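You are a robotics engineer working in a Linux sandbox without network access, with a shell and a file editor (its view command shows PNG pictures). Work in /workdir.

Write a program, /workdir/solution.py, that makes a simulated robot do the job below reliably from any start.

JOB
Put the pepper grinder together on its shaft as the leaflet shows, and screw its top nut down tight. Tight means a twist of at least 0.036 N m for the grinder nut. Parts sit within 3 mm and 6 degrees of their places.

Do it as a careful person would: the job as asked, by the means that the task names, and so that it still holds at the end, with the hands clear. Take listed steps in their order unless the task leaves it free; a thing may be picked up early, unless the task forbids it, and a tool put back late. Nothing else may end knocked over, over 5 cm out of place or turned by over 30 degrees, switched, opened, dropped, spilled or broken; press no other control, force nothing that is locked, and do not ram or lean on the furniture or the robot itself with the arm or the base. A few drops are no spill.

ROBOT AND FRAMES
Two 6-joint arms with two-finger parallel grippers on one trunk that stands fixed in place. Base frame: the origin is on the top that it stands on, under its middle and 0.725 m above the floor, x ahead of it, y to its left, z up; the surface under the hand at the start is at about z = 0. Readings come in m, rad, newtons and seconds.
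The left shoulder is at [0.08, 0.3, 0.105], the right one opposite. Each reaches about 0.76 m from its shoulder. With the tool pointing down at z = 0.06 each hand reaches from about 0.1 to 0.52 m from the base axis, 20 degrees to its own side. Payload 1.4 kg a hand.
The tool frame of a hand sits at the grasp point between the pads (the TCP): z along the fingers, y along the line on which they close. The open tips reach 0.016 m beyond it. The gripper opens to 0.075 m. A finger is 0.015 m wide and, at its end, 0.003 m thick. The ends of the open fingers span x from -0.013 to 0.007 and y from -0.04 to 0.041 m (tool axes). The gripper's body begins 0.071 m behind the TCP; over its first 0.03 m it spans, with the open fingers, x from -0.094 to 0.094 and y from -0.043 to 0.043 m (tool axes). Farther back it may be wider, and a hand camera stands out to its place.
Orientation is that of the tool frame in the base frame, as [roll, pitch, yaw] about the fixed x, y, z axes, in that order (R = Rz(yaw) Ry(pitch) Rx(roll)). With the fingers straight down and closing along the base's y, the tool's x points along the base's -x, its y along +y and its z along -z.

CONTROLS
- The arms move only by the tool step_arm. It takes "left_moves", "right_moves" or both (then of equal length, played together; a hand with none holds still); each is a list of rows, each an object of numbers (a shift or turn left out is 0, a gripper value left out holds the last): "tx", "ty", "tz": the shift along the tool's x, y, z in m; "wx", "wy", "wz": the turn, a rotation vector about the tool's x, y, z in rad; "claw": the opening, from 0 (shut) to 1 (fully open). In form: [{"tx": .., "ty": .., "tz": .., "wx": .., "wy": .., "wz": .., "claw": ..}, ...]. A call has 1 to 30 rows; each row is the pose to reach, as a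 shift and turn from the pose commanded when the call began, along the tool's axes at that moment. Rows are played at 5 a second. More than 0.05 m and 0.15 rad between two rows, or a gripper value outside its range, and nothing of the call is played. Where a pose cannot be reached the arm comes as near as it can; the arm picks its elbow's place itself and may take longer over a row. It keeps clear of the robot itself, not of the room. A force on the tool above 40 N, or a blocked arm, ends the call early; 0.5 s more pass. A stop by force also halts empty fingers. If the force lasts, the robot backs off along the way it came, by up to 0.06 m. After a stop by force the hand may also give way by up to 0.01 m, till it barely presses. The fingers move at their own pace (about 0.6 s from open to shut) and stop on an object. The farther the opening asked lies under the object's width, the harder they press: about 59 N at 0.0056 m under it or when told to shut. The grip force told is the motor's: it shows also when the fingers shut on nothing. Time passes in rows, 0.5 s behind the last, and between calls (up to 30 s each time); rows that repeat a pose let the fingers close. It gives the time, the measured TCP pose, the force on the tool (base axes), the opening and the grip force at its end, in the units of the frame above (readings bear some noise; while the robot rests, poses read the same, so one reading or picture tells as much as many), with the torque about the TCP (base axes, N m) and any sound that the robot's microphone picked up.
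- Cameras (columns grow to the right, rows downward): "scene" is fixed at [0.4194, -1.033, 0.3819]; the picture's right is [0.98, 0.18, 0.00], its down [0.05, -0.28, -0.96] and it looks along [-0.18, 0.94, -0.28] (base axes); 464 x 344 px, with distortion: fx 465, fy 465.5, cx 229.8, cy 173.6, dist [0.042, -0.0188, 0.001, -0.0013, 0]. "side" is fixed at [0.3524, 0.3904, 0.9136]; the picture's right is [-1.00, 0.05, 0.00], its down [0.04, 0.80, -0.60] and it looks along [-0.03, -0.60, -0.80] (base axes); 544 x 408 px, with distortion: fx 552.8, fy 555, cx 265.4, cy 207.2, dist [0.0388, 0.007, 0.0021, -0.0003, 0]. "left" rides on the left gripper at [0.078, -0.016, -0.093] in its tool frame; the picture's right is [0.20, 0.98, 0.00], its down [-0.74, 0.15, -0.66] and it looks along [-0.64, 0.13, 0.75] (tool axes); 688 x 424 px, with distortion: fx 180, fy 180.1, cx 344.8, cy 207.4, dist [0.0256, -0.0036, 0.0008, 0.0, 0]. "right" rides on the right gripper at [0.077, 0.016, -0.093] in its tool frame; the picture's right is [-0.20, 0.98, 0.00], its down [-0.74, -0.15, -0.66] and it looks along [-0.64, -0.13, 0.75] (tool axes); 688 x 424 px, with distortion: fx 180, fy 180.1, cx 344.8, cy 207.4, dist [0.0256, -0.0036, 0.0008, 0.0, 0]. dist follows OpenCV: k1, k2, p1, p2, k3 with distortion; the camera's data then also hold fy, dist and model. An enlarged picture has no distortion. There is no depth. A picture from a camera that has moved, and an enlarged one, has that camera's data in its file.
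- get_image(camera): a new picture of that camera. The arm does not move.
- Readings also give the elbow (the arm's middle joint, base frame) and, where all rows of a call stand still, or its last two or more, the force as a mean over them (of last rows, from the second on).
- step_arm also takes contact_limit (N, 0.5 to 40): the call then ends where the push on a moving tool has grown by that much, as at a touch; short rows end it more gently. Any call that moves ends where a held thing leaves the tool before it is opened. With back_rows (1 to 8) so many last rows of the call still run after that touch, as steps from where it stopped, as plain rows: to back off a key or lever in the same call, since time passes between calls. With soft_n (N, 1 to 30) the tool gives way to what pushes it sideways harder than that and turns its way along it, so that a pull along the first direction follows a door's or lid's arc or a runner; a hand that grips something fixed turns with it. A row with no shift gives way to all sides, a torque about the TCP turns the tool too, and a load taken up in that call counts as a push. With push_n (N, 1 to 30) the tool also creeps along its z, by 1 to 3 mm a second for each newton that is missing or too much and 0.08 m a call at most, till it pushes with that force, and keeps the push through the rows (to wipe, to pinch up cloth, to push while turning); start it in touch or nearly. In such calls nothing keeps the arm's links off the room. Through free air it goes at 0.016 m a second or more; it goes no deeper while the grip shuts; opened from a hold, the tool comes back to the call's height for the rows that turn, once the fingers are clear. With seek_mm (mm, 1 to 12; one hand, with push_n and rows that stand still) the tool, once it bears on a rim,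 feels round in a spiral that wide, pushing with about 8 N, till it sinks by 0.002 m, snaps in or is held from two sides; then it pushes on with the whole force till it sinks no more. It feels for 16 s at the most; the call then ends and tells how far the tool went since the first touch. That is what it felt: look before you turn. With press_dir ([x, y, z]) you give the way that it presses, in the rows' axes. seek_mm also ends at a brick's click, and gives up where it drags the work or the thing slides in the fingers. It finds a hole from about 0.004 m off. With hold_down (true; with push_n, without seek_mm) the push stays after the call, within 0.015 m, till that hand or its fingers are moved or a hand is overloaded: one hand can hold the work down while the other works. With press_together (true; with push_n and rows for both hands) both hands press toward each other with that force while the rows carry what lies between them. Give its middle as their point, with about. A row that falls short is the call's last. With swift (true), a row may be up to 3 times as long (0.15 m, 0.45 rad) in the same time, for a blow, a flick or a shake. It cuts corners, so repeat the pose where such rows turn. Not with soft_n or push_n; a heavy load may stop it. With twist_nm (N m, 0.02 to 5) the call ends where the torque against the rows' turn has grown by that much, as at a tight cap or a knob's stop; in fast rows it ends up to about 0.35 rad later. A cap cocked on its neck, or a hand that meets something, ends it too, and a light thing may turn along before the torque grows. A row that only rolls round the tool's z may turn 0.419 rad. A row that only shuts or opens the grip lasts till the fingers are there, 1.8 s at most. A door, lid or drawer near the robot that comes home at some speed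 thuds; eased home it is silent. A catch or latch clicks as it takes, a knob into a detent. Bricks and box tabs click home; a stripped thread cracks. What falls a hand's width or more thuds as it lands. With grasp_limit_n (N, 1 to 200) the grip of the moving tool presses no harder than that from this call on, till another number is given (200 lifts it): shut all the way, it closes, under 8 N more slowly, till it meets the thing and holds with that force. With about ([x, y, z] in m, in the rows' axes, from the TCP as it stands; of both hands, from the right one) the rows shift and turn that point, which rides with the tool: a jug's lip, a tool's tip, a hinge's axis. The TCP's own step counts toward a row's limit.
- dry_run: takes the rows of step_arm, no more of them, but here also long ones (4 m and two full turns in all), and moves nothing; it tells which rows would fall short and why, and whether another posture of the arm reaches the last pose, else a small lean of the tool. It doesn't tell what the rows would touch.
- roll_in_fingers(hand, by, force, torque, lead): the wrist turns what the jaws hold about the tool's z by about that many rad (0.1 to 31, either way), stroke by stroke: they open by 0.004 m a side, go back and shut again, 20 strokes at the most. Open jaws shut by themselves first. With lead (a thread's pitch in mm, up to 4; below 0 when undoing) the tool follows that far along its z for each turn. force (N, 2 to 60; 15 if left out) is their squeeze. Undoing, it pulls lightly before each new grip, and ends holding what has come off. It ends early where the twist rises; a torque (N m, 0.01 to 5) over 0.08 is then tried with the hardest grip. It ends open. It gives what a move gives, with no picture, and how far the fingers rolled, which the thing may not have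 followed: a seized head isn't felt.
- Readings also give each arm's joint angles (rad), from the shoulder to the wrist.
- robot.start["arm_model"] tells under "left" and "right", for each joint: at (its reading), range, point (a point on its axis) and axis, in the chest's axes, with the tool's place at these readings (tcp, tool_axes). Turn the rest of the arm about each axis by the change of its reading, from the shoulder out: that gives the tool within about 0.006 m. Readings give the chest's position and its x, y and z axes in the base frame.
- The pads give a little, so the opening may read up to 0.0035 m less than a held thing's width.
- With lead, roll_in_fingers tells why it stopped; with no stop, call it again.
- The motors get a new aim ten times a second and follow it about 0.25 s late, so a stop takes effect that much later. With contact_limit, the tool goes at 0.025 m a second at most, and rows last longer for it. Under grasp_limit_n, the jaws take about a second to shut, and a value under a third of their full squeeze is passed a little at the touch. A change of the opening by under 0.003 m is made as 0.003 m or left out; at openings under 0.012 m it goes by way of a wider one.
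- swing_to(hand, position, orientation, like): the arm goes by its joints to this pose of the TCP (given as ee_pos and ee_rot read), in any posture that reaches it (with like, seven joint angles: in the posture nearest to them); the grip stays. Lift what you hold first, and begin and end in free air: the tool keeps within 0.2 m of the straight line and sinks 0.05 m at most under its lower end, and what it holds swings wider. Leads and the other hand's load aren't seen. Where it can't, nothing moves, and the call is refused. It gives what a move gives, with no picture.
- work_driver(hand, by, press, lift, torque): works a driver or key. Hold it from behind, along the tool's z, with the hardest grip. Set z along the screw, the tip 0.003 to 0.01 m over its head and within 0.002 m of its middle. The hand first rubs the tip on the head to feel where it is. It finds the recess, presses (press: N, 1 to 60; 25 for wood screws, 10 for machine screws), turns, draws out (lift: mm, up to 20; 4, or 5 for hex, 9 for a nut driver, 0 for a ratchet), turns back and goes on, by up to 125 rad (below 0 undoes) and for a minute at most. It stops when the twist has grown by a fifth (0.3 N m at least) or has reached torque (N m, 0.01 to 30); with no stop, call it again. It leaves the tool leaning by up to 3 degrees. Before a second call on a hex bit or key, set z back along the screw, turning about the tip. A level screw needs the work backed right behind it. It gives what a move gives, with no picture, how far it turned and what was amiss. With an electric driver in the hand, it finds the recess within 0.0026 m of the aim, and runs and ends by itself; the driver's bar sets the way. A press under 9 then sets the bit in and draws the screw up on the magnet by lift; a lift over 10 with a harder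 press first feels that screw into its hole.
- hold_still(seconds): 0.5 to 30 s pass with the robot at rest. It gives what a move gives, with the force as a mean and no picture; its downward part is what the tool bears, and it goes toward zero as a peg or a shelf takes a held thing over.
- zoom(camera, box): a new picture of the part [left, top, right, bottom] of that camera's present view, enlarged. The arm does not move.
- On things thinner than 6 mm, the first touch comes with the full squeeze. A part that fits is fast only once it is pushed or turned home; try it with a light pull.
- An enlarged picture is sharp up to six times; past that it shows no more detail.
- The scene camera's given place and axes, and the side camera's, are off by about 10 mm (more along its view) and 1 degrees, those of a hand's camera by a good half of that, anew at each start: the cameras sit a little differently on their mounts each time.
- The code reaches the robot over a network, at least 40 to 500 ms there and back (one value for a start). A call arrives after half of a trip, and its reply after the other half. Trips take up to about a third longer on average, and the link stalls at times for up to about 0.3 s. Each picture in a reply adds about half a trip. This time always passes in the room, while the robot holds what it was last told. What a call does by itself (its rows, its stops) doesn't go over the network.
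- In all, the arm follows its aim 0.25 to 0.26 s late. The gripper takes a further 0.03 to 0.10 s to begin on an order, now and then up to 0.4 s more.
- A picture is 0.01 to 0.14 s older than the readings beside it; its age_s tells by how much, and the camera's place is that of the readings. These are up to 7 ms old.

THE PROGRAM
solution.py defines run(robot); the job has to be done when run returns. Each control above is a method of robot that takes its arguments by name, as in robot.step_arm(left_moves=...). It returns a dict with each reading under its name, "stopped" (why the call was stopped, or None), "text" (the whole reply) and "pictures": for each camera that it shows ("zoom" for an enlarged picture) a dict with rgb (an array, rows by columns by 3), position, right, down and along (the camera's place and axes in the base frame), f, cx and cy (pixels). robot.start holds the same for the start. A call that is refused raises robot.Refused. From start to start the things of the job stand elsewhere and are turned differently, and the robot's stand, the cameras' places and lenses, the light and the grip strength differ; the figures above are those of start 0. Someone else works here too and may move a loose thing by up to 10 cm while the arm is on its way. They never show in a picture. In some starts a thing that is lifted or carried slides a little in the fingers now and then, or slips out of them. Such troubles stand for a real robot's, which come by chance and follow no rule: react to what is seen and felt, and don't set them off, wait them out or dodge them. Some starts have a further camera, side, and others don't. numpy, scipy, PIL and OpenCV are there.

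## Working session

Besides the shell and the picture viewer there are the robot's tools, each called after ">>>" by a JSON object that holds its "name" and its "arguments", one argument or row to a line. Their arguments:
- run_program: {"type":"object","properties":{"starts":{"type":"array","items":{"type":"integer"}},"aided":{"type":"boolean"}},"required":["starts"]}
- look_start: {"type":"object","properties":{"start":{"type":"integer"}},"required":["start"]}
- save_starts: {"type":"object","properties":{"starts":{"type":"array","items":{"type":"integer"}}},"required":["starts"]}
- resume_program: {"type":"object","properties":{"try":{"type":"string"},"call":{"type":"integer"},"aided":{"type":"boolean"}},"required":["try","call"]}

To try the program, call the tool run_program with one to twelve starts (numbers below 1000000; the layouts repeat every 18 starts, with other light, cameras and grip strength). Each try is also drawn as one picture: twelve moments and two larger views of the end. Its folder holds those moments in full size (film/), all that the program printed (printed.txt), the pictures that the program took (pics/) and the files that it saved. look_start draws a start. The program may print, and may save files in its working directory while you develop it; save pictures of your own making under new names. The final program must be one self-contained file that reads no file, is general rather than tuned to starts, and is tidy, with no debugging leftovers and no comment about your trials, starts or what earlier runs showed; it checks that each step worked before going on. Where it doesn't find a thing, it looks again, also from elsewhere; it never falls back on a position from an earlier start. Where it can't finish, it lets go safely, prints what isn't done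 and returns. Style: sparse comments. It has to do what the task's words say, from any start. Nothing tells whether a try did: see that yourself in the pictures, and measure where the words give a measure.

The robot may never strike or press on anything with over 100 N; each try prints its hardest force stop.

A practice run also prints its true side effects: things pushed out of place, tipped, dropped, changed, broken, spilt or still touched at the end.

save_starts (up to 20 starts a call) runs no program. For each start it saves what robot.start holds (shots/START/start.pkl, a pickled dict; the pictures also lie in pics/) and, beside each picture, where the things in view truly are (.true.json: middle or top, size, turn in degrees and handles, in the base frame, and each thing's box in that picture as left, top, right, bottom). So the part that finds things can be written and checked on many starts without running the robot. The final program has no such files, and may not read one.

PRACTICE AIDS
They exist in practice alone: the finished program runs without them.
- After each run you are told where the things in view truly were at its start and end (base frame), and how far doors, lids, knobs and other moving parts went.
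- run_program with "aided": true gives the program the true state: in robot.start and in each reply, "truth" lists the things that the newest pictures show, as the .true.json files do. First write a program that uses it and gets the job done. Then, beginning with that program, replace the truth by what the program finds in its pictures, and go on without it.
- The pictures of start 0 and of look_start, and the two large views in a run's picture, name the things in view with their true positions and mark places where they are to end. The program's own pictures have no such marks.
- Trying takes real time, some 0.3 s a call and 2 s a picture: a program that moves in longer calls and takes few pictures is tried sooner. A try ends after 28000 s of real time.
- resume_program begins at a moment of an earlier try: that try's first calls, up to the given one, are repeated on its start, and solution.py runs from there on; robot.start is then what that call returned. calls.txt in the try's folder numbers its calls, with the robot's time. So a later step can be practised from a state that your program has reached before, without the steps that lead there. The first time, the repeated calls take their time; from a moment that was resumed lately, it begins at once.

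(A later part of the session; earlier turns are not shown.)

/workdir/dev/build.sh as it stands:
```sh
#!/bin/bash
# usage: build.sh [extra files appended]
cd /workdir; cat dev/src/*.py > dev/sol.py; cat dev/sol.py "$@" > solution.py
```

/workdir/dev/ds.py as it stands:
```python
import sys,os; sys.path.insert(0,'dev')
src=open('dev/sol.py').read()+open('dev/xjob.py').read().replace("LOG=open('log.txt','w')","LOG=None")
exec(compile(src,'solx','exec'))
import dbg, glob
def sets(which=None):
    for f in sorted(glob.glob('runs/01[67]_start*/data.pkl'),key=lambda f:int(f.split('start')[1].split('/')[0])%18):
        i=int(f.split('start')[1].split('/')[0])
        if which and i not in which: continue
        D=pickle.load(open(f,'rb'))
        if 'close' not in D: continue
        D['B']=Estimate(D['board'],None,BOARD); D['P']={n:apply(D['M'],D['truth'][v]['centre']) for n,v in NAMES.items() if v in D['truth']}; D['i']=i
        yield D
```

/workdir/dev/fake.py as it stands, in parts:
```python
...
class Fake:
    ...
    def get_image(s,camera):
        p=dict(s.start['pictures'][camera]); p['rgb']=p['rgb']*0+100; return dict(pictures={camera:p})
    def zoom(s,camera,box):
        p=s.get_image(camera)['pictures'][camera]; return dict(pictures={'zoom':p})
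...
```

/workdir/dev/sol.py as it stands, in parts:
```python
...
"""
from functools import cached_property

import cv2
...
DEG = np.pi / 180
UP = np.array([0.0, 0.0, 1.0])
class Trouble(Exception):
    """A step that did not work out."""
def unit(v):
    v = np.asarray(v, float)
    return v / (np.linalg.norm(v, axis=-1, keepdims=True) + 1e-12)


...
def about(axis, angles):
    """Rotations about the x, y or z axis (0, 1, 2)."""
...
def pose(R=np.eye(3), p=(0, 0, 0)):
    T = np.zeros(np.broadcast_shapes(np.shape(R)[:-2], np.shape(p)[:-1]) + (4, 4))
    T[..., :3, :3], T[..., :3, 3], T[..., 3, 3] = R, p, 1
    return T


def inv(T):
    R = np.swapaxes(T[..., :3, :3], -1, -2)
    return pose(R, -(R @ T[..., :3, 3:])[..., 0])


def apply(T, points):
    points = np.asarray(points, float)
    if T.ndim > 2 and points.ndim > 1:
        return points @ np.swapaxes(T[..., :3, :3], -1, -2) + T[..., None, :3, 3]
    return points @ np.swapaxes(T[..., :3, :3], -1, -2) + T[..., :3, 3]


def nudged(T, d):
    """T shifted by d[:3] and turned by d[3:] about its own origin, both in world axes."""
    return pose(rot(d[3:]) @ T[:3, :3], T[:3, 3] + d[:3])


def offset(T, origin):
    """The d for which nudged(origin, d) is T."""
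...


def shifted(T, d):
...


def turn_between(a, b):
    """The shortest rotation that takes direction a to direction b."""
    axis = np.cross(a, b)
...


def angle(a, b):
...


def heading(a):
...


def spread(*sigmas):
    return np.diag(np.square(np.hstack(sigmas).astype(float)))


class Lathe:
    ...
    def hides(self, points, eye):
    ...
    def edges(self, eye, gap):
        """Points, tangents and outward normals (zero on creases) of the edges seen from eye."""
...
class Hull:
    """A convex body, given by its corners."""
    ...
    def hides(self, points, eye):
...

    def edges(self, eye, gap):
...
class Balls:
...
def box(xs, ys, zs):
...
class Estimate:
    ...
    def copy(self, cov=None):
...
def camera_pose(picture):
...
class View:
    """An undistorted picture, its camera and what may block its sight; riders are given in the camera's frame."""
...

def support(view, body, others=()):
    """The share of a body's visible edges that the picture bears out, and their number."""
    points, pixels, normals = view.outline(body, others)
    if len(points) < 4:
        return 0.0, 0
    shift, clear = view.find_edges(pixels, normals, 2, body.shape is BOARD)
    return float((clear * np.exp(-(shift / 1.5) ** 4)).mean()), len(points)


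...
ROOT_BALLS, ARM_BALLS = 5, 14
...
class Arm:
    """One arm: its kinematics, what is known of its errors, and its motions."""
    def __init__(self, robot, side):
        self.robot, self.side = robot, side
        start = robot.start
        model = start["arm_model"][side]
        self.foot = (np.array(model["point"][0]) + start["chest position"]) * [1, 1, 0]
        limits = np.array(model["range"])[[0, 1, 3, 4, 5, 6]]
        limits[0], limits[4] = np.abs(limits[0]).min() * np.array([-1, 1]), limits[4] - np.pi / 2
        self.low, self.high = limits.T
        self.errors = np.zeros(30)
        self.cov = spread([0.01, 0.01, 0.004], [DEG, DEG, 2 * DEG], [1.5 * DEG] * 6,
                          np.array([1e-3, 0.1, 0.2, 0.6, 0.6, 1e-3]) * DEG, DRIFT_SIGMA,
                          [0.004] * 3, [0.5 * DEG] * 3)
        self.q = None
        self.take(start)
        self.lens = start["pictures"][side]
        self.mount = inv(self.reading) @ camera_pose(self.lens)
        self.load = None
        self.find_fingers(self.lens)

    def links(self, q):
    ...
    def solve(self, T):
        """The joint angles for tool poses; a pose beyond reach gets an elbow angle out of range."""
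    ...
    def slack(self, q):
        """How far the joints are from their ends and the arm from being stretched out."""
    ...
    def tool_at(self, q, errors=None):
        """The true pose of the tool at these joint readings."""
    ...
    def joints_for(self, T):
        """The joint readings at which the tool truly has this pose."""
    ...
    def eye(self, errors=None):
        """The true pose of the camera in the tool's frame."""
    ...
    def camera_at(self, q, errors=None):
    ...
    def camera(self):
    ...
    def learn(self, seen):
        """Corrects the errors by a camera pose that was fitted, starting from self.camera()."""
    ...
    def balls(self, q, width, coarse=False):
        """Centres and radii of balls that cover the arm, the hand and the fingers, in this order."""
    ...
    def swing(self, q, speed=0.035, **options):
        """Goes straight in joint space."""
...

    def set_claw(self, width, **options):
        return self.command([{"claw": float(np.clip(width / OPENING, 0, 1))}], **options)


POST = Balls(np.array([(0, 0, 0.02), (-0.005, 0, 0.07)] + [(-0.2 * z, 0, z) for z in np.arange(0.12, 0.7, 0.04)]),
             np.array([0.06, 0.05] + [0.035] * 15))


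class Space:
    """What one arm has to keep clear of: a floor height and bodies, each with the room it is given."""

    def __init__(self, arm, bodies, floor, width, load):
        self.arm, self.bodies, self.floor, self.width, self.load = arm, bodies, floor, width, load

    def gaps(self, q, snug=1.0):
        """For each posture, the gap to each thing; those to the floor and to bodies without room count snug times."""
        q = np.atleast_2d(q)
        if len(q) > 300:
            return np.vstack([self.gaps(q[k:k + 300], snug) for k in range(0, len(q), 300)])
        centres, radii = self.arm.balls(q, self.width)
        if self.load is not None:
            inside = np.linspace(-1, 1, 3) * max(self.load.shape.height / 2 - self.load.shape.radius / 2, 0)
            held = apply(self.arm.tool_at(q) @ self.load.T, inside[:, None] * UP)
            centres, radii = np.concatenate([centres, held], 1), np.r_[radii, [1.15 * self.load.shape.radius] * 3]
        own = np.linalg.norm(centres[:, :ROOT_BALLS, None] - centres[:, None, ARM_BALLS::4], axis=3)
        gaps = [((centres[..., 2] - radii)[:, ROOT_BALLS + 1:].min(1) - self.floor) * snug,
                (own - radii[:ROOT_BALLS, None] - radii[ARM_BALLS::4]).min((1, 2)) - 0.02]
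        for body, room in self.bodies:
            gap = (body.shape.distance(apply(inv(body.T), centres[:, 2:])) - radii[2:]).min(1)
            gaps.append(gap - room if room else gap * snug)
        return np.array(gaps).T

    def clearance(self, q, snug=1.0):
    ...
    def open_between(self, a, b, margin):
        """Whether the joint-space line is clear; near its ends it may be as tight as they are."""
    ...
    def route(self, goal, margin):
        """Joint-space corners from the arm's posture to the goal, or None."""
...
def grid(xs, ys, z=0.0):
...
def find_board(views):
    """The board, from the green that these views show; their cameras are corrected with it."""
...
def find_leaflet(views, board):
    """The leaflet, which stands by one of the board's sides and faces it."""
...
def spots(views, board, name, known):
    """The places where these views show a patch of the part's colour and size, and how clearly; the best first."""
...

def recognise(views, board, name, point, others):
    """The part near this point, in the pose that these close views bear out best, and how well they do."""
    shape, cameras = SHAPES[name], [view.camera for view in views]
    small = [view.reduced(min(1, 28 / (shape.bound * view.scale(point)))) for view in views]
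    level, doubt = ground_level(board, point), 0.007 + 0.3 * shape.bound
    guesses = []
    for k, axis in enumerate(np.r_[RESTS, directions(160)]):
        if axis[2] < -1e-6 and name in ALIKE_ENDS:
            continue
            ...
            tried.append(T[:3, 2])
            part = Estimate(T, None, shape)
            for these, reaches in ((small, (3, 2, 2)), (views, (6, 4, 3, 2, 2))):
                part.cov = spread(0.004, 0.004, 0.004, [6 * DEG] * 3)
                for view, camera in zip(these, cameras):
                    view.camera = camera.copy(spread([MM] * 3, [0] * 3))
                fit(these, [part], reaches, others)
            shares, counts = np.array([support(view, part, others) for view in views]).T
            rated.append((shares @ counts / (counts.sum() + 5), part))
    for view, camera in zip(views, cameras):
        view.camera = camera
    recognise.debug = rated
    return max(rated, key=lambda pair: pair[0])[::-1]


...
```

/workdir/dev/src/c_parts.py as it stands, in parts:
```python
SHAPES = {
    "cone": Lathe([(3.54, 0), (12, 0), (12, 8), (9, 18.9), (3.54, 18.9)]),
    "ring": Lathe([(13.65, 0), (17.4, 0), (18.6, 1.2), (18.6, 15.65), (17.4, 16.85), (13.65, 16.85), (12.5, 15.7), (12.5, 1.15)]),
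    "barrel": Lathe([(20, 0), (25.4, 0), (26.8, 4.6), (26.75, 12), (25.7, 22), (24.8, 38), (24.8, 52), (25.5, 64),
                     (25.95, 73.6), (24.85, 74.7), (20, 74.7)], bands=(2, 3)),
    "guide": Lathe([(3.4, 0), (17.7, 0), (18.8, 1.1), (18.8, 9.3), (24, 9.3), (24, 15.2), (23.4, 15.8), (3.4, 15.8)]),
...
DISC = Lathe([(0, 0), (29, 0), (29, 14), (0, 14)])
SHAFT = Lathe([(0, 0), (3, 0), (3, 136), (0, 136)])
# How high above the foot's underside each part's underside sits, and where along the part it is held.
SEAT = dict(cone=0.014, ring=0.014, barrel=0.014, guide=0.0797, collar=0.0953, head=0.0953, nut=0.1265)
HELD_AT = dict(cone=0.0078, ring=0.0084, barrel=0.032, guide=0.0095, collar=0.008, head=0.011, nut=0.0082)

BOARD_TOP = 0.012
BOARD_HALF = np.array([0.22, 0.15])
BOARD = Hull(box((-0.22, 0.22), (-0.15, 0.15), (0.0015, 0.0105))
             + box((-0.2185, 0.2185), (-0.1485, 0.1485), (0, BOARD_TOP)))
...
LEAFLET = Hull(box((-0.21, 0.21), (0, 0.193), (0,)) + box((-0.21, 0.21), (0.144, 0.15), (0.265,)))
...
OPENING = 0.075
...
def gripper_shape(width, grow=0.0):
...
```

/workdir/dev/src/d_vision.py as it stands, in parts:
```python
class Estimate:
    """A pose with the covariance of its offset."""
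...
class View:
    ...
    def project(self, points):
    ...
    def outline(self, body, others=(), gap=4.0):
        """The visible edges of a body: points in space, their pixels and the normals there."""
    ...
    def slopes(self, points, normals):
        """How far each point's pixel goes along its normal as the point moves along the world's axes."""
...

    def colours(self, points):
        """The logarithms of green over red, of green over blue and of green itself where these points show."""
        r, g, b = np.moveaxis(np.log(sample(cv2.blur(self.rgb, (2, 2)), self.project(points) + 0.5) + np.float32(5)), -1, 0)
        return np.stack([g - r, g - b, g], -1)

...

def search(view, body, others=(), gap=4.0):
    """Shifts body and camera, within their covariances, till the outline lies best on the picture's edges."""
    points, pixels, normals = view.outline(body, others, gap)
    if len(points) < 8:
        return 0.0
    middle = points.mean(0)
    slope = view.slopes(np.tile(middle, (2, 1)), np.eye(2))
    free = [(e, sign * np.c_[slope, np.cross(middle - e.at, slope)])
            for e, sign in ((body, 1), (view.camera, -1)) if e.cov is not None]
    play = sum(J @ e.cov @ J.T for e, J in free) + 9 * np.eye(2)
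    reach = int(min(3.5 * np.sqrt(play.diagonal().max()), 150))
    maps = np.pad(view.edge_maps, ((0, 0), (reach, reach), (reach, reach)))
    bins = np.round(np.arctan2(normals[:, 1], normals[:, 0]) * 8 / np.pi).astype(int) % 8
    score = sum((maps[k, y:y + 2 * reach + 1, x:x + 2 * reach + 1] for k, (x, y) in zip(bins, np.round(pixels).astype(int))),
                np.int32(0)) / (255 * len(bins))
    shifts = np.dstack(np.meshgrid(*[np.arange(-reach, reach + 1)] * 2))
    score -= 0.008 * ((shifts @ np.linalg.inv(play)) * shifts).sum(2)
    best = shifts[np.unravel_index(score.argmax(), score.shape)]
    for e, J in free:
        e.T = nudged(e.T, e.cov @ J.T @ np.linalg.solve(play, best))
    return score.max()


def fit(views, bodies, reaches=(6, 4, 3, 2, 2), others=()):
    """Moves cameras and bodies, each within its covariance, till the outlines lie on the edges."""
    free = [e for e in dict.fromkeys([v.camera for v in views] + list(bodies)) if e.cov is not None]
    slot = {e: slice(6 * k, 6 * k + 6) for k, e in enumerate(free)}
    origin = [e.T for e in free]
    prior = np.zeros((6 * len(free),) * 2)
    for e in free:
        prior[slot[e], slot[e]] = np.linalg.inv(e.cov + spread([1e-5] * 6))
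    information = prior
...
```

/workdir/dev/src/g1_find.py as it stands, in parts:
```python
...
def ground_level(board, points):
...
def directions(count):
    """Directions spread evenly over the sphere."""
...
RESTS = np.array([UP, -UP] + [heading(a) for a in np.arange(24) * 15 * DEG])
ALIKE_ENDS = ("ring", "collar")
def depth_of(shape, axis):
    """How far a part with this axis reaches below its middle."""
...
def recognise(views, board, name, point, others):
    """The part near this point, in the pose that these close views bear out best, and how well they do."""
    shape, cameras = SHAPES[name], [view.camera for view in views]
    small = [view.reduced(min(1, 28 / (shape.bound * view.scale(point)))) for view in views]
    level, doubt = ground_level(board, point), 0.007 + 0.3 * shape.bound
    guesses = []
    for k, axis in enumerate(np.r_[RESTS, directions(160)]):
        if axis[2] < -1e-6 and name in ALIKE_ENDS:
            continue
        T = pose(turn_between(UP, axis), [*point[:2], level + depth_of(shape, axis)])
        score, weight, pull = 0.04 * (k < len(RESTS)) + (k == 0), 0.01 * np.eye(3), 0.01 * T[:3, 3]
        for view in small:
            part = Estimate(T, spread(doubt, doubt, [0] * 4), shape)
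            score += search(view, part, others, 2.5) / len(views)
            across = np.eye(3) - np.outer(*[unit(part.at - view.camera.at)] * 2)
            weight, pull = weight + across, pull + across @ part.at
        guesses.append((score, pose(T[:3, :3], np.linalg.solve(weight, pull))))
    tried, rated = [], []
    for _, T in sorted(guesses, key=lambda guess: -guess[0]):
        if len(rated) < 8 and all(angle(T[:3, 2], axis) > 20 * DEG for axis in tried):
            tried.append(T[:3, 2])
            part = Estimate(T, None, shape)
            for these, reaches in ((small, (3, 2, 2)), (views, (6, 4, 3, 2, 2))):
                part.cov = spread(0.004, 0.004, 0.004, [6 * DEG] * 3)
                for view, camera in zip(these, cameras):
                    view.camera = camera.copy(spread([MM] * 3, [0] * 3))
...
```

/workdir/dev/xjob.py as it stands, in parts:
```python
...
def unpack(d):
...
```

View /workdir/dev/m.png

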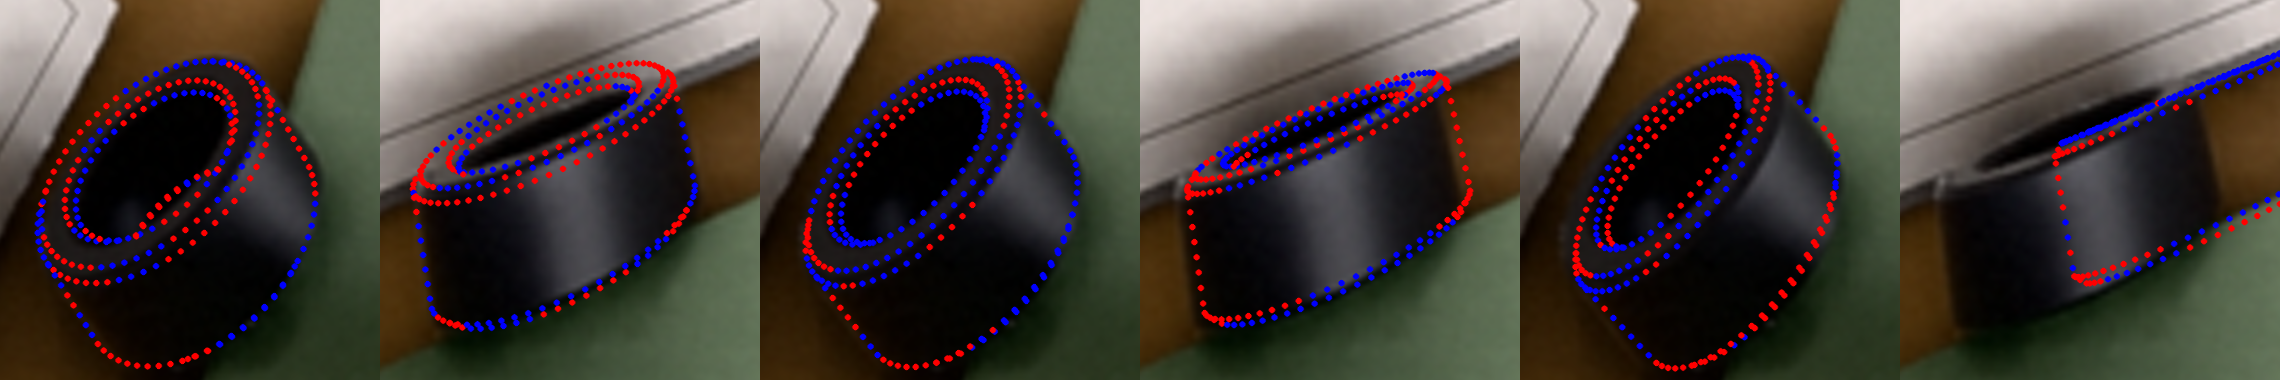

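```bash
cd /workdir && python - <<'E'
p='dev/src/d_vision.py'; s=open(p).read()
a=s.index('def search('); b=s.index('def fit(')
s=s[:a]+'''def search(view, body, others=()):
    """Shifts body and camera, within their covariances, till the outline lies best on the picture's edges."""
    points, pixels, normals = view.outline(body, others)
    if len(points) < 8:
        return
    middle = points.mean(0)
    slope = view.slopes(np.tile(middle, (2, 1)), np.eye(2))
    free = [(e, sign * np.c_[slope, np.cross(middle - e.at, slope)])
            for e, sign in ((body, 1), (view.camera, -1)) if e.cov is not None]
    play = sum(J @ e.cov @ J.T for e, J in free) + 9 * np.eye(2)
    reach = int(min(3.5 * np.sqrt(play.diagonal().max()), 150))
    shifts = np.dstack(np.meshgrid(*[np.arange(-reach, reach + 1)] * 2))
    score = view.matches(pixels, normals, reach) - 0.008 * ((shifts @ np.linalg.inv(play)) * shifts).sum(2)
    best = shifts[np.unravel_index(score.argmax(), score.shape)]
    for e, J in free:
        e.T = nudged(e.T, e.cov @ J.T @ np.linalg.solve(play, best))


'''+s[b:]
s=s.replace('''    def colours(self, points):''','''    def matches(self, pixels, normals, reach):
        """How well an outline lies on edges after each shift within reach; no direction outweighs the others."""
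        maps = np.pad(self.edge_maps, ((0, 0), (reach, reach), (reach, reach)))
        bins = np.round(np.arctan2(normals[:, 1], normals[:, 0]) * 8 / np.pi).astype(int) % 8
        weights = np.float32(1 / np.maximum(np.bincount(bins, minlength=8), len(bins) / 6 + 1))[bins]
        score = np.zeros((2 * reach + 1,) * 2, np.float32)
        for k, weight, (x, y) in zip(bins, weights, np.round(pixels).astype(int)):
            score += weight * maps[k, y:y + 2 * reach + 1, x:x + 2 * reach + 1]
        return score / (255 * weights.sum() + 1e-6)

    def colours(self, points):''')
open(p,'w').write(s)
p='dev/src/g1_find.py'; s=open(p).read()
a=s.index('    level, doubt = ground_level'); b=s.index('    tried, rated')
s=s[:a]+'''    level, doubt = ground_level(board, point), 0.006 + 0.3 * shape.bound
    steps = [np.arange(-reach, reach, shape.bound / 12) for reach in (2.5 * doubt, 2.5 * doubt, BOARD_TOP)]
    shifts = np.stack(np.meshgrid(*steps), -1).reshape(-1, 3)
    moves = [np.round(view.project(point + shifts) - view.project(point)).astype(int) for view in small]
    odds = np.float32(-0.008 * ((shifts / [doubt, doubt, 0.006]) ** 2).sum(1))
    guesses = []
    for k, axis in enumerate(np.r_[RESTS, directions(200)]):
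        if axis[2] < -1e-6 and name in ALIKE_ENDS:
            continue
        part = Estimate(pose(turn_between(UP, axis), [*point[:2], level + depth_of(shape, axis)]), None, shape)
        score = odds + 0.03 * (k < len(RESTS)) + (k == 0)
        for view, move in zip(small, moves):
            reach = np.abs(move).max()
            matches = cv2.dilate(view.matches(*view.outline(part, others, 2.5)[1:], reach), np.ones((3, 3)))
            score += matches[move[:, 1] + reach, move[:, 0] + reach] / len(views)
        guesses.append((score.max(), shifted(part.T, shifts[score.argmax()])))
'''+s[b:]
open(p,'w').write(s)
E
bash dev/build.sh; (python dev/t13.py collar,nut,cone > /tmp/a.txt 2>&1 &  python dev/t13b.py ring,barrel,head,guide > /tmp/b.txt 2>&1; wait); cat /tmp/a.txt /tmp/b.txt | sort -k2,2 -s | cut -c1-130
```

```text
19 barrel tilt   0 | 0.73(0.47) t  0 d 1.5 z-2.0 | 3.2s
 6 collar tilt   0 | 0.53(0.48) t  3 d 0.7 z-1.0 | 1.7s
31 collar tilt   0 | 0.74(0.45) t  2 d 1.1 z-2.8 | 1.7s
16 collar tilt   0 | 0.63(0.49) t  3 d 1.5 z-2.5 | 1.8s
23 guide tilt   0 | 0.62(0.35) t  6 d 0.7 z 0.1 | 3.6s
 6 head tilt   0 | 0.73(0.50) t  2 d 1.5 z-2.5 | 2.0s
 8 head tilt   0 | 0.75(0.49) t  4 d 1.5 z-3.5 | 2.1s
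35 head tilt   0 | 0.77(0.63) t  2 d 3.6 z 1.0 | 2.0s
 0 nut tilt   0 | 0.48(0.40) t  1 d 0.3 z-0.6 | 2.5s
19 nut tilt   0 | 0.51(0.43) t  1 d 0.2 z-0.6 | 2.9s
 2 nut tilt   0 | 0.60(0.50) t  0 d 0.9 z-0.3 | 2.8s
21 nut tilt   0 | 0.51(0.44) t  1 d 0.6 z-0.5 | 2.8s
 4 nut tilt   0 | 0.54(0.46) t  1 d 0.7 z-0.1 | 2.9s
23 nut tilt   0 | 0.47(0.38) t  1 d 0.9 z-0.3 | 2.9s
 6 nut tilt   0 | 0.57(0.51) t  1 d 1.0 z-0.0 | 2.4s
27 nut tilt  90 | 0.56(0.47) t 93 d 1.4 z-0.7 | 2.8s
29 nut tilt   0 | 0.57(0.53) t  0 d 0.7 z-0.6 | 2.9s
12 nut tilt   0 | 0.53(0.46) t  1 d 0.5 z-0.5 | 3.0s
33 nut tilt   0 | 0.56(0.49) t  1 d 0.6 z-0.7 | 2.8s
16 nut tilt   0 | 0.47(0.38) t  1 d 0.7 z-0.4 | 2.7s
35 nut tilt   0 | 0.47(0.40) t  1 d 0.3 z-0.4 | 2.6s
 6 ring tilt   0 | 0.66(0.23) t  0 d 2.4 z-3.0 | 2.5s
33 ring tilt  30 | 0.56(0.27) t 30 d 2.5 z 1.0 | 2.6s
```

```bash
cd /workdir
cat > dev/t17.py <<'E'
from ds import *
pairs=[p.split('@') for p in sys.argv[1].split(',')]
for n,at in pairs:
  out=[]
  for D in sets([0,21,23,8,12,31,14,16,35]):
    Z=[unpack(z) for m,f,z in D['close'] if m==at]
    if len(Z)<2: continue
    for z in Z: z.blockers[-1].T=D['leaflet']; z.camera.cov=None
    P=D['P'][at].copy(); P[2]=min(P[2],.025)
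    e,s=recognise(Z,D['B'],n,P,[D['B']]); out.append('%.2f/%d'%(s,(e.at[2]-depth_of(e.shape,e.axis)-ground_level(D['B'],e.at))*1e3))
  print(n,'at',at,' '.join(out),flush=True)
E
(python dev/t17.py head@barrel,barrel@head,cone@nut,nut@cone > /tmp/a.txt 2>&1 & python dev/t17.py nut@foot,cone@foot,ring@barrel,collar@guide > /tmp/b.txt 2>&1; wait); cat /tmp/a.txt /tmp/b.txt
```

```text
head at barrel 0.40/0 0.44/3 0.35/3 0.35/0 0.39/1 0.44/3 0.36/1 0.32/-2 0.36/0
barrel at head 0.38/-14 0.18/2 0.18/-8 0.16/-17 0.20/-8 0.24/17 0.25/-8 0.17/-7 0.27/25
cone at nut 0.46/-5 0.45/-6 0.41/-6 0.36/-6 0.46/-5 0.52/-3 0.47/-4 0.39/-6 0.40/-6
nut at cone 0.39/3 0.40/2 0.38/2 0.36/2 0.32/1 0.42/1 0.40/2 0.42/3 0.37/2
nut at foot 0.23/9 0.26/5 0.28/6 0.28/8 0.27/6 0.24/0 0.25/7 0.28/6 0.29/11
cone at foot 0.25/-1 0.41/-6 0.31/-6 0.28/-3 0.29/0 0.37/-8 0.38/-6 0.27/-1 0.35/0
ring at barrel 0.16/7 0.22/1 0.16/7 0.15/4 0.12/3 0.20/0 0.19/3 0.23/-5 0.15/7
collar at guide 0.33/-1 0.31/-2 0.26/0 0.36/0 0.29/-2 0.26/1 0.37/-1 0.25/0 0.31/-2
```

```bash
cd /workdir && python - <<'E'
p='dev/src/a_base.py'; s=open(p).read()
s=s.replace('from functools import cached_property\n','import copy\nfrom functools import cached_property\n')
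s=s.replace('''def spread(*sigmas):''','''def level_frame(axis):
    """The frame with this z axis and a level y axis."""
    return about(2, np.arctan2(axis[1], axis[0])) @ about(1, angle(axis, UP))


def spread(*sigmas):''')
open(p,'w').write(s)

p='dev/src/c_parts.py'; s=open(p).read()
s=s.replace('guide=0.0095, collar','guide=0.0135, collar').replace('guide=0.0797, collar=0.0953, head=0.0953','guide=0.0796, collar=0.0954, head=0.0954')
open(p,'w').write(s)

p='dev/src/d_vision.py'; s=open(p).read()
s=s.replace('''def support(view, body, others=()):''','''def follow(view, body, cov, others=()):
    """Finds a body near where it was, taking the camera's pose as given. Returns its support."""
    view = copy.copy(view)
    view.camera = Estimate(view.camera.T)
    body.cov = cov
    search(view, body, others)
    fit([view], [body], (6, 4, 3, 2, 2), others)
    return support(view, body, others)[0]


def support(view, body, others=()):''')
open(p,'w').write(s)

p='dev/src/g1_find.py'; s=open(p).read()
s=s.replace('''            rated.append((shares @ counts / (counts.sum() + 5), part))''','''            rated.append((shares @ counts / (counts.sum() + 5) - 0.04 * (rest_of(board, part) is None), part))''')
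s=s.replace('''def recognise(''','''def rest_of(board, part):
    """The pose near this one in which the part stands or lies flat, or None."""
    for axis in (UP, -UP, heading(np.arctan2(part.axis[1], part.axis[0]))):
        for level in (BOARD_TOP, 0):
            height = level + depth_of(part.shape, axis)
            if angle(axis, part.axis) < 9 * DEG and abs(part.at[2] - height) < 0.0045:
                return pose(level_frame(axis), [*part.at[:2], height])
    return None


def recognise(''')
s=s.replace('pose(turn_between(UP, axis), [*point[:2], level','pose(level_frame(axis), [*point[:2], level')
open(p,'w').write(s)

p='dev/src/f_space.py'; s=open(p).read()
open(p,'w').write(s)

p='dev/src/e_arm.py'; s=open(p).read()
s=s.replace('''        self.load = None
        self.find''','''        self.load = None
        self.calibrated = False
        self.find''')
s=s.replace('''    def set_claw(self, width, **options):''','''    def shift(self, d, speed=0.02):
        return self.move(shifted(self.tool, d), speed, rest=1)

    def set_claw(self, width, **options):''')
open(p,'w').write(s)
E
cat > dev/src/g_scene.py <<'E'


LOOK_ALIKE = dict(head="barrel", barrel="head", cone="nut", nut="cone")


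def hand_poses(headings, leans):
    """Turns of the tool with its fingers leaning forward from straight down and closing level."""
    return about(2, headings) @ about(1, np.pi - leans)


def around(body, extra):
    """The corners of a box round a body."""
    r, h = body.shape.radius + extra, body.shape.height / 2 + extra
    return apply(body.T, box((-r, r), (-r, r), (-h, h)))


class Scene:
    """What is known of the things on the table, and the looking that keeps it true."""

    def __init__(self, robot):
        self.robot = robot
        self.random = np.random.default_rng(0)
        self.arms = [Arm(robot, side) for side in ("right", "left")]
        self.arm = self.arms[0]
        self.board = self.leaflet = self.foot = None
        self.loose, self.stack, self.last_seen = {}, {}, {}
        self.views = []

    def begin(self):
        """Finds board and leaflet in the first pictures, then looks over the table."""
        bodies = [self.body_of(arm) for arm in self.arms] + [Estimate(np.eye(4), None, POST)]
        views = [self.view(arm, arm.camera(), arm.lens) for arm in self.arms]
        views += [View(picture, Estimate(camera_pose(picture), spread([0.015] * 3, [DEG] * 3)), bodies)
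                  for name, picture in self.robot.start["pictures"].items() if name not in ("right", "left")]
        self.board = find_board(views)
        first = [view for view in views if support(view, self.board)[0] > 0.4]
        if not first:
            raise Trouble("the board is not in sight")
        for arm, view in zip(self.arms, views):
            if view in first:
                arm.learn(view.camera)
        self.leaflet = find_leaflet(first, self.board)
        self.survey(self.area(0.07), 6)
        self.leaflet.T = find_leaflet(first + self.views, self.board).T

    # --- where things are

    def standing(self):
        return [*self.loose.values(), *self.stack.values()] + [self.foot] * (self.foot is not None)

    def missing(self):
        known = [*self.loose, *self.stack] + ["foot"] * (self.foot is not None)
        return [name for name in ("foot", "guide", "head", "barrel", "ring", "cone", "collar", "nut")
                if name not in known and SHAPES[name] not in [arm.load.shape for arm in self.arms if arm.load]]

    def forget(self, name, place):
        """Notes that a part is no longer where it was."""
        self.last_seen[name], self.views = place, []
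        self.loose.pop(name, None)
        self.stack.pop(name, None)
        if name == "foot":
            self.foot = None

    def body_of(self, arm):
        return Estimate(np.eye(4), None, Balls(*arm.balls(arm.q, arm.width, coarse=True)))

    def other(self, arm):
        return self.arms[arm is self.arms[0]]

    def post(self, arm):
        return Estimate(pose(p=arm.errors[:3]), None, POST)

    def disc(self):
        return Estimate(self.foot.T @ pose(p=[0, 0, (DISC.height - SHAFT.height) / 2]), None, DISC)

    def seat(self, name, lift=0.0):
        """The pose of a part at its place, or so much above it."""
        return self.foot.T @ pose(p=[0, 0, SEAT[name] + lift + (SHAPES[name].height - SHAFT.height) / 2])

    def area(self, beyond):
        """Points on the table, up to so far beyond the board."""
        xs, ys = (np.arange(-reach, reach + 1e-6, 0.03) for reach in BOARD_HALF + beyond)
        points = apply(self.board.T, grid(xs, ys, 0.02).reshape(-1, 3))
        return points[LEAFLET.distance(apply(inv(self.leaflet.T), points)) > 0.005]

    # --- getting about

    def space(self, arm, width=None, load=None, snug=None, without=None, floor=0.0):
        doubt = (0,) if self.arms[0].calibrated else (-0.06, 0.06)
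        bodies = [(Estimate(self.leaflet.T @ pose(p=[x, 0, 0]), None, LEAFLET), 0.004) for x in doubt]
        bodies += [(self.board, 0), (self.post(arm), 0.015), (self.body_of(self.other(arm)), 0.03)]
        bodies += [(part, 0 if part is snug else 0.003) for part in self.loose.values() if part is not without]
        bodies += [(part, 0) for part in self.stack.values() if part is not without]
        if self.foot is not None:
            bodies += [(self.disc(), 0), (Estimate(self.foot.T, None, SHAFT), 0)]
        ys = apply(self.board.T, BOARD.corners)[:, 1]
        sides = min(-0.46, ys.min() - 0.17), max(0.46, ys.max() + 0.12)
        return Space(arm, bodies, floor, sides, arm.width if width is None else width, load)

    def way(self):
        """The space for free moves: above whatever is not found yet."""
        floor = 0.15 if self.foot is None else 0.09 * bool(self.missing())
        return self.space(self.arm, load=self.arm.load, floor=floor)

    def travel(self, q, margin=0.025):
        """Takes the working arm round everything known, and over what is not, to this posture."""
        arm, space = self.arm, self.way()
        rises = arm.q - np.outer(np.arange(14) * 0.05, np.eye(6)[1])
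        over = np.flatnonzero(space.gaps(rises)[:, 0] > 0.01)
        if len(over) and over[0] and space.open_between(arm.q, rises[over[0]], 0.005):
            arm.swing(rises[over[0]])
        corners = space.route(q, margin) or space.route(q, margin / 2)
        if corners is None:
            raise Trouble("no clear way for the arm")
        for k, corner in enumerate(corners):
            if arm.swing(corner, rest=int(k == len(corners) - 1)):
                raise Trouble("the arm was stopped on its way")
            if np.abs(offset(arm.tool, arm.tool_at(corner)) / ([0.02] * 3 + [0.12] * 3)).max() > 1:
                raise Trouble("the arm fell short on its way")

    def go_to_any(self, postures, margin=0.025):
        """Goes to the first of these postures that there is a way to."""
        for q in postures[:4]:
            if self.way().route(q, margin) is not None:
                self.travel(q, margin)
                return True
        return False

    def park(self):
        """Folds the working arm up over its base."""
        arm = self.arm
        q = self.random.uniform([-1.2, -0.3, 1.2, 0.9, 0, 0], [1.2, 0.3, 2.0, 1.45, 0, 0], (300, 6))
        room = np.minimum(self.way().clearance(q), 0.05)
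        away = np.linalg.norm((arm.tool_at(q)[:, :3, 3] - self.board.at) * [1, 1, 0.5], axis=1)
        if not self.go_to_any(q[np.argsort(-10 * room - away)]):
            raise Trouble("no place to put the arm away")

    def use(self, arm):
        if arm is not self.arm:
            self.park()
            self.arm = arm
        if not arm.calibrated:
            self.survey(self.area(0.0), 5)

    # --- looking

    def picture(self, points=None):
        """A new view of the working hand's camera: the whole picture, or enlarged round these points."""
        arm, camera = self.arm, self.arm.camera()
        if points is None:
            return self.view(arm, camera, self.robot.get_image(camera=arm.side)["pictures"][arm.side])
        local, lens = apply(inv(camera.T), points), arm.lens
        flat = local[:, :2] / np.maximum(local[:, 2:], 0.02)
        bulge = 1 + lens["dist"][0] * (flat ** 2).sum(1, keepdims=True)
        pixels = [lens["cx"], lens["cy"]] + lens["f"] * flat * bulge
        size = np.array(lens["rgb"].shape[1::-1])
        half = size * np.clip((np.ptp(pixels, axis=0) / size).max(), 1 / 6, 0.9) / 2
        middle = np.clip((pixels.min(0) + pixels.max(0)) / 2, half, size - half)
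        frame = [int(round(x)) for x in np.r_[middle - half, middle + half]]
        return self.view(arm, camera, self.robot.zoom(camera=arm.side, box=frame)["pictures"]["zoom"])

    def view(self, arm, camera, picture):
        blockers = [self.body_of(self.other(arm)), self.post(arm)] + [self.leaflet] * (self.leaflet is not None)
        riders = [Estimate(inv(arm.eye()), None, gripper_shape(arm.width, 0.0006))]
        if arm.load:
            riders.append(Estimate(inv(arm.eye()) @ arm.load.T, None, arm.load.shape))
        return View(picture, camera, blockers, riders)

    def look(self):
        """Takes a whole picture and corrects the working arm by the board's edges in it."""
        view = self.picture()
        doubt = view.f[0] * np.sqrt(view.camera.cov.diagonal()[3:].max())
        fit([view], [self.board], [r for r in (30, 20, 12, 8) if r < 6 * doubt + 4] + [5, 3, 2, 2], self.standing())
        if support(view, self.board, self.standing())[0] > 0.4:
            self.arm.learn(view.camera)
        else:
            view.camera = self.arm.camera()
        return view

    def viewpoints(self, aims, ranges, margin, count):
        """Clear postures from which the camera looks at one of the aims from within these ranges."""
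        arm, draw, aims = self.arm, self.random.uniform, self.random.choice(np.atleast_2d(aims), count)
        out = np.arctan2(aims[:, 1] - arm.foot[1], aims[:, 0] - arm.foot[0])
        R = hand_poses(out + draw(-1.5, 1.5, count), draw(-0.3, 0.9, count))
        sight = unit(np.c_[draw(-0.4, 0, count), draw(-0.3, 0.3, count), np.ones(count)])
        local = arm.eye()[:3, 3] + sight * draw(*ranges, count)[:, None]
        q = arm.joints_for(pose(R, aims - (R @ local[..., None])[..., 0]))
        q = q[arm.slack(q) > 0.12]
        return q[self.way().clearance(q) > margin] if len(q) else q

    def sights(self, q, points):
        """How well each point would show from each posture: about 1 from 0.3 m straight above."""
        tools = self.arm.tool_at(q)
        eyes = apply(tools, self.arm.eye()[:3, 3])[:, None]
        x, y, z = np.moveaxis((points - eyes) @ tools[:, :3, :3], -1, 0)
        seen = (x > -0.65 * z) & (x < 0.1 * z) & (np.abs(y) < 1.1 * z)
        walls = [Estimate(self.leaflet.T, None, LEAFLET), self.body_of(self.other(self.arm))]
        tall = [Estimate(part.T, None, Balls(np.outer([-0.4, 0, 0.4], UP) * part.shape.height, part.shape.radius + 0.003))
                for part in self.standing() if part is not self.foot]
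        for body in walls + tall:
            seen &= ~body.shape.hides(apply(inv(body.T), points), apply(inv(body.T), eyes))
        distance = np.linalg.norm(points - eyes, axis=2)
        return seen * np.minimum(0.3 / distance, 1.2) ** 2 * (eyes - points)[..., 2] / distance

    def survey(self, area, count):
        """Looks over these points of the table from several sides."""
        unseen, been, self.views = np.ones(len(area)), [self.arm.q], self.views[-6:]
        for _ in range(count):
            q = self.viewpoints(area[unseen > np.median(unseen) - 1e-9], (0.22, 0.42), 0.035, 1000)[:120]
            if not len(q):
                continue
            novelty = np.min([np.linalg.norm(q - b, axis=1) for b in been], 0)
            if self.go_to_any(q[np.argsort(-(self.sights(q, area) * unseen).sum(1) * np.minimum(novelty, 1.0))], 0.03):
                been.append(self.arm.q)
                self.views.append(self.look())
                unseen *= np.exp(-1.5 * self.sights(self.arm.q[None], area)[0])
        self.arm.calibrated = True

    def close_views(self, name, point):
        """Enlarged views from two sides of what has the part's colour near this point, and where that is."""
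        views, size = [], (DISC if name == "foot" else SHAPES[name]).bound
        for _ in range(2):
            q = self.viewpoints(point, (0.16, 0.45), 0.027, 2000)
            if not len(q):
                break
            rays = self.arm.camera_at(q)[:, :3, 3] - point
            score = np.minimum(0.2 / np.linalg.norm(rays, axis=1), 1) * np.exp(-((unit(rays)[:, 2] - 0.72) / 0.3) ** 2)
            score *= (self.sights(q, point + size * directions(8) * [0.8, 0.8, 0.2]) > 0).mean(1) ** 3
            for view in views:
                score *= np.minimum(np.arccos(unit(rays) @ unit(view.camera.at - point)), 0.8)
            if not self.go_to_any(q[np.argsort(-score)]):
                break
            whole = self.look()
            places = self.spots([whole], name)
            places = places[np.linalg.norm((places - point)[:, :2], axis=1) < 0.02 + size]
            if not len(places) and not views:
                break
            self.views = self.views[-7:] + [whole]
            views.append(self.picture(point + (0.025 + size) * directions(30) + [0, 0, 0.02 * (name == "foot")]))
        return views

    def spots(self, views, name):
        known = [Estimate(self.leaflet.T, None, LEAFLET), *self.standing()]
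        known += [Estimate(pose(p=arm.foot + arm.errors[:3]), None, ARM_BASE) for arm in self.arms]
        return spots(views, self.board, "barrel" if name == "foot" and "barrel" in self.stack else name, known)[0]

    def inspect(self, name, point):
        """Looks closely at a point, and notes the part, or the one like it, if it is there."""
        views = self.close_views(name, point)
        if len(views) < 2:
            return
        if name == "foot":
            foot = Estimate(pose(p=[*point[:2], BOARD_TOP + SHAFT.height / 2]), None, SHAPES[name])
            if min([follow(view, foot, spread(0.008, 0.008, [0] * 4), self.standing()) for view in views]) > 0.4:
                self.foot = foot
            return
        others = [self.board, *self.standing()]
        found = {n: recognise(views, self.board, n, point, others) for n in (name, LOOK_ALIKE.get(name))
                 if n in self.missing()}
        name = max(found, key=lambda n: found[n][1])
        part, share = found[name]
        if share > 0.42:
            if name in ALIKE_ENDS and part.axis[2] < 0:
                part.T = part.T @ pose(about(0, np.pi))
            rest = rest_of(self.board, part)
            part.T = pose(level_frame(part.axis), part.at) if rest is None else rest
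            self.loose[name] = part

    def find(self, name):
        """Looks for a part in the views at hand, then round its last place, then ever farther and with both hands."""
        wide = self.area(0.22)
        near = wide[np.linalg.norm(wide - self.last_seen.get(name, wide[0] + 9), axis=1) < 0.14]
        busy = self.arm.load is not None
        for arm, area, count in ((self.arm, near, 0), (self.arm, near, 2), (self.arm, self.area(0.08), 5),
                                 (self.arm, wide, 8), (self.other(self.arm), wide, 6)):
            if busy and arm is not self.arm:
                break
            self.use(arm)
            self.survey(area, count * (len(area) > 0))
            for point in self.spots(self.views, name)[:3]:
                self.inspect(name, point)
                if name not in self.missing():
                    return
        raise Trouble(f"the {name} was not found")
E
python - <<'E'
p='/workdir/dev/src/f_space.py'; s=open(p).read()
s=s.replace('''             np.array([0.06, 0.05] + [0.035] * 15))
''','''             np.array([0.06, 0.05] + [0.035] * 15))
ARM_BASE = Hull(box((-0.05, 0.05), (-0.112, 0.112), (-0.001, 0.006)) + box((-0.05, 0.05), (-0.05, 0.05), (0.12,)))
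''')
s=s.replace('''a floor height and bodies, each with the room it is given."""

    def __init__(self, arm, bodies, floor, width, load):
        self.arm, self.bodies, self.floor, self.width, self.load = arm, bodies, floor, width, load
''','''bodies, each with the room it is given, a floor and two sides."""

    def __init__(self, arm, bodies, floor, sides, width, load):
        self.arm, self.bodies, self.floor, self.sides = arm, bodies, floor, sides
        self.width, self.load = width, load
''')
s=s.replace('''        gaps = [((centres[..., 2] - radii)[:, ROOT_BALLS + 1:].min(1) - self.floor) * snug,
''','''        gaps = [((centres[..., 2] - radii)[:, ROOT_BALLS + 1:].min(1) - self.floor) * snug,
                (np.minimum(centres[..., 1] - self.sides[0], self.sides[1] - centres[..., 1]) - radii).min(1),
''')
open(p,'w').write(s)
E
cat > dev/src/h_plan.py <<'E'


PINCH = np.array([0.002, 0, 0.0125])
TURNS = np.arange(24) * 15 * DEG
LEANS = np.arange(-24, 24) * 7.5 * DEG
TIPPINGS = np.arange(-3, 4)


def holds(name, turns=TURNS[:, None], leans=LEANS):
    """Tool poses that pinch a part, in its frame, by turn about its axis and lean toward it."""
    R = hand_poses(turns, leans)
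    return pose(R, (HELD_AT[name] - SHAPES[name].height / 2) * UP - R @ PINCH)


def backed(T, distance):
    return T @ pose(p=[0, 0, -distance])


def opening(name):
    return min(2 * SHAPES[name].radius + 0.015, OPENING)


def standoff(name):
    return SHAPES[name].bound + 0.025


def rate(space, path):
    """How good each series of tool poses is (first axis: the series' steps); 0 if it can't be done."""
    shape, path = path.shape[1:-2], path.reshape(len(path), -1, 4, 4)
    q = space.arm.joints_for(path)
    score = np.minimum(space.arm.slack(q).min(0) - 0.06, 0.3) / 0.3
    score[np.abs(np.diff(q, axis=0)).max((0, 2), initial=0) > 1.0] = 0
    for step in q:
        good = score > 0
        if good.any():
            score[good] = np.minimum(score[good], space.clearance(step[good], snug=8) / 0.02)
    return np.maximum(score, 0).reshape(shape)


class Planner:
    """Chooses grips. A part that can't be mounted from where it lies is set down on the board and taken anew."""

    def __init__(self, scene, name):
        self.scene, self.name, self.shape = scene, name, SHAPES[name]

    def rate_tools(self, arm, tools, part):
        """Scores for coming to these tool poses with open fingers and lifting from there."""
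        back, score = standoff(self.name), np.zeros(tools.shape[:-2])
        sound = (np.abs(tools[..., 2, 1]) < 0.55) & (tools[..., 2, 2] < -0.2)
        tools = tools[sound]
        space = self.scene.space(arm, opening(self.name), snug=part, without=self.scene.loose.get(self.name))
        space.bodies.append((part, 0))
        if len(tools):
            path = np.array([tools, backed(tools, back / 2), backed(tools, back), shifted(tools, 0.04 * UP)])
            score[sound] = rate(space, path) * (1 - 0.3 * np.abs(tools[:, 2, 1]))
        return score

    def rate_grasps(self, arm, T):
        return self.rate_tools(arm, T @ holds(self.name), Estimate(T, None, self.shape))

    def rate_mounts(self, arm, grips):
        """Scores for threading the part with these tool poses in its frame, and how far it has to slide alone."""
        scene, name = self.scene, self.name
        space = scene.space(arm, opening(name), without=scene.loose.get(name, scene.stack.get(name)))
        top, leans = SHAFT.height - SEAT[name], np.arctan2(grips[..., 2, 0], grips[..., 2, 2]) % (2 * np.pi) - np.pi
        sound = np.abs(leans - 33 * DEG) < 21 * DEG
        best, slide = np.zeros(grips.shape[:-2]), np.zeros(grips.shape[:-2])
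        grips = grips[sound]
        for lift in (0.012, 0.007, 0.003, 0.0) * bool(len(grips)):
            low = scene.seat(name, lift) @ grips
            path = np.array([low, scene.seat(name, (lift + top) / 2) @ grips, scene.seat(name, top + 0.025) @ grips,
                             backed(low, self.shape.radius + 0.03)])
            score = np.zeros_like(best)
            score[sound] = rate(space, path) * (1 - 25 * lift) * (1 - 0.6 * np.abs(leans[sound] - 36 * DEG))
            slide[score > best], best = lift, np.maximum(best, score)
        return best, slide

    def free_places(self, count):
        """Places on the board, far from everything and from each other."""
        scene = self.scene
        points = apply(scene.board.T, grid(np.arange(-9, 10) * 0.02, np.arange(-5, 6) * 0.022, BOARD_TOP)).reshape(-1, 3)
        room = np.min([np.linalg.norm((points - part.at)[:, :2], axis=1) - part.shape.bound * (0.7, 1)[part is not scene.foot]
                       for part in scene.standing() if part is not scene.loose.get(self.name)], 0)
        out = np.linalg.norm(points - scene.arms[0].foot, axis=1)
        score, places = np.minimum(room - self.shape.bound - 0.015, 0.05) * (1.3 - np.abs(out - 0.3)), []
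        while len(places) < count and score.max() > 0:
            places.append(points[score.argmax()])
            score = score * np.minimum(np.linalg.norm(points - places[-1], axis=1) / 0.1, 1)
        return places

    def rests(self, stage):
        """Poses to set the part down in: upright, or, a stage farther from the shaft, lying."""
        axes = [UP] if stage == 0 else [heading(a) for a in TURNS[::2]]
        return [pose(level_frame(axis), place + depth_of(self.shape, axis) * UP)
                for place in self.free_places((14, 5)[stage]) for axis in axes]

    def stages(self, arms):
        """For no, one and two regrasps: what a grip is worth by arm and lean, and the rests that it goes by."""
        worth = np.array([self.rate_mounts(arm, holds(self.name))[0].max(0) for arm in arms])
        rests = []
        yield worth, rests
        for stage in range(2):
            before = worth
            for T in self.rests(stage):
                takes = np.array([self.rate_grasps(arm, T).max(0) for arm in arms])
                onward = 0.6 * np.minimum(takes, before).max()
                puts = np.max([np.roll(takes, k, 1) * (1 - 0.04 * k * k) for k in TIPPINGS], 0)
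                worth = np.maximum(worth, np.minimum(0.6 * puts, onward))
                rests = rests + [(onward, T)] * int(onward > 0)
            yield worth, rests

    def choose_grasp(self, arms, enough):
        """The score of the best grasp, its arm and its tool pose in the part's frame."""
        grasps = np.array([self.rate_grasps(arm, self.scene.loose[self.name].T) for arm in arms])
        for worth, _ in self.stages(arms):
            score = np.minimum(grasps, worth[:, None]) + 0.1 * grasps * worth[:, None]
            if score.max() > enough or not grasps.any():
                break
        k, turn, lean = np.unravel_index(score.argmax(), score.shape)
        return score.max(), arms[k], holds(self.name)[turn, lean]

    def choose_mount(self, arm):
        """The score of the best way to thread the held part, the tool's pose in its frame and its slide."""
        grips = pose(about(2, np.arange(72) * 5 * DEG)) @ inv(arm.load.T)
        score, slide = self.rate_mounts(arm, grips)
        best = ndimage.minimum_filter1d(score, 3, mode="wrap") + 0.2 * ndimage.uniform_filter1d(score, 13, mode="wrap")
        k = (best * (score > 0)).argmax()
        return score[k], grips[k], slide[k]

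    def choose_rest(self, arm):
        """The pose to let the held part go in, leaning a little if need be, and the pose it will then rest in."""
        closing = arm.load.T[1, :3] * [1, 1, 0]
        grip = pose(turn_between(closing, [0, 1, 0])) @ inv(arm.load.T)
        best, done = (0, None, None), 0
        for _, rests in self.stages(self.scene.arms):
            for onward, T in rests[done:]:
                turned = T @ pose(about(2, TURNS if T[2, 2] > 0.5 else np.array([0, np.pi])))[:, None]
                tipped = turned @ pose(about(1, TIPPINGS * 7.5 * DEG))
                for P in tipped.reshape(-1, 4, 4):
                    P[2, 3] = BOARD_TOP + depth_of(self.shape, P[:3, 2])
                score = self.rate_tools(arm, tipped @ grip, Estimate(T, None, self.shape)) * (1 - 0.04 * TIPPINGS ** 2)
                value = min(0.6 * score.max(), onward) + 0.1 * score.max() * onward
                if value > best[0]:
                    best = (value, tipped.reshape(-1, 4, 4)[score.argmax()] @ grip @ arm.load.T, T)
            done = len(rests)
            if best[0] > 0.08:
                break
        return best[1:]
E
rm dev/src/h_work.py; bash dev/build.sh; python - <<'E'
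import sys; sys.path.insert(0,'/workdir/dev')
import sol
print(sol.np.arctan2(sol.holds('nut')[0,:,2,0],sol.holds('nut')[0,:,2,2])[22:32]%(2*sol.np.pi)*57.3-180, sol.LEANS[22:32]*57.3)
E
```

```text
[-1.49878459e+01 -7.48729341e+00  1.32590507e-02  7.51381151e+00
  1.50143640e+01  2.25149164e+01  3.00154689e+01  3.75160214e+01
  4.50165738e+01  5.25171263e+01] [-15.00110492  -7.50055246   0.           7.50055246  15.00110492
  22.50165738  30.00220984  37.5027623   45.00331476  52.50386722]
```

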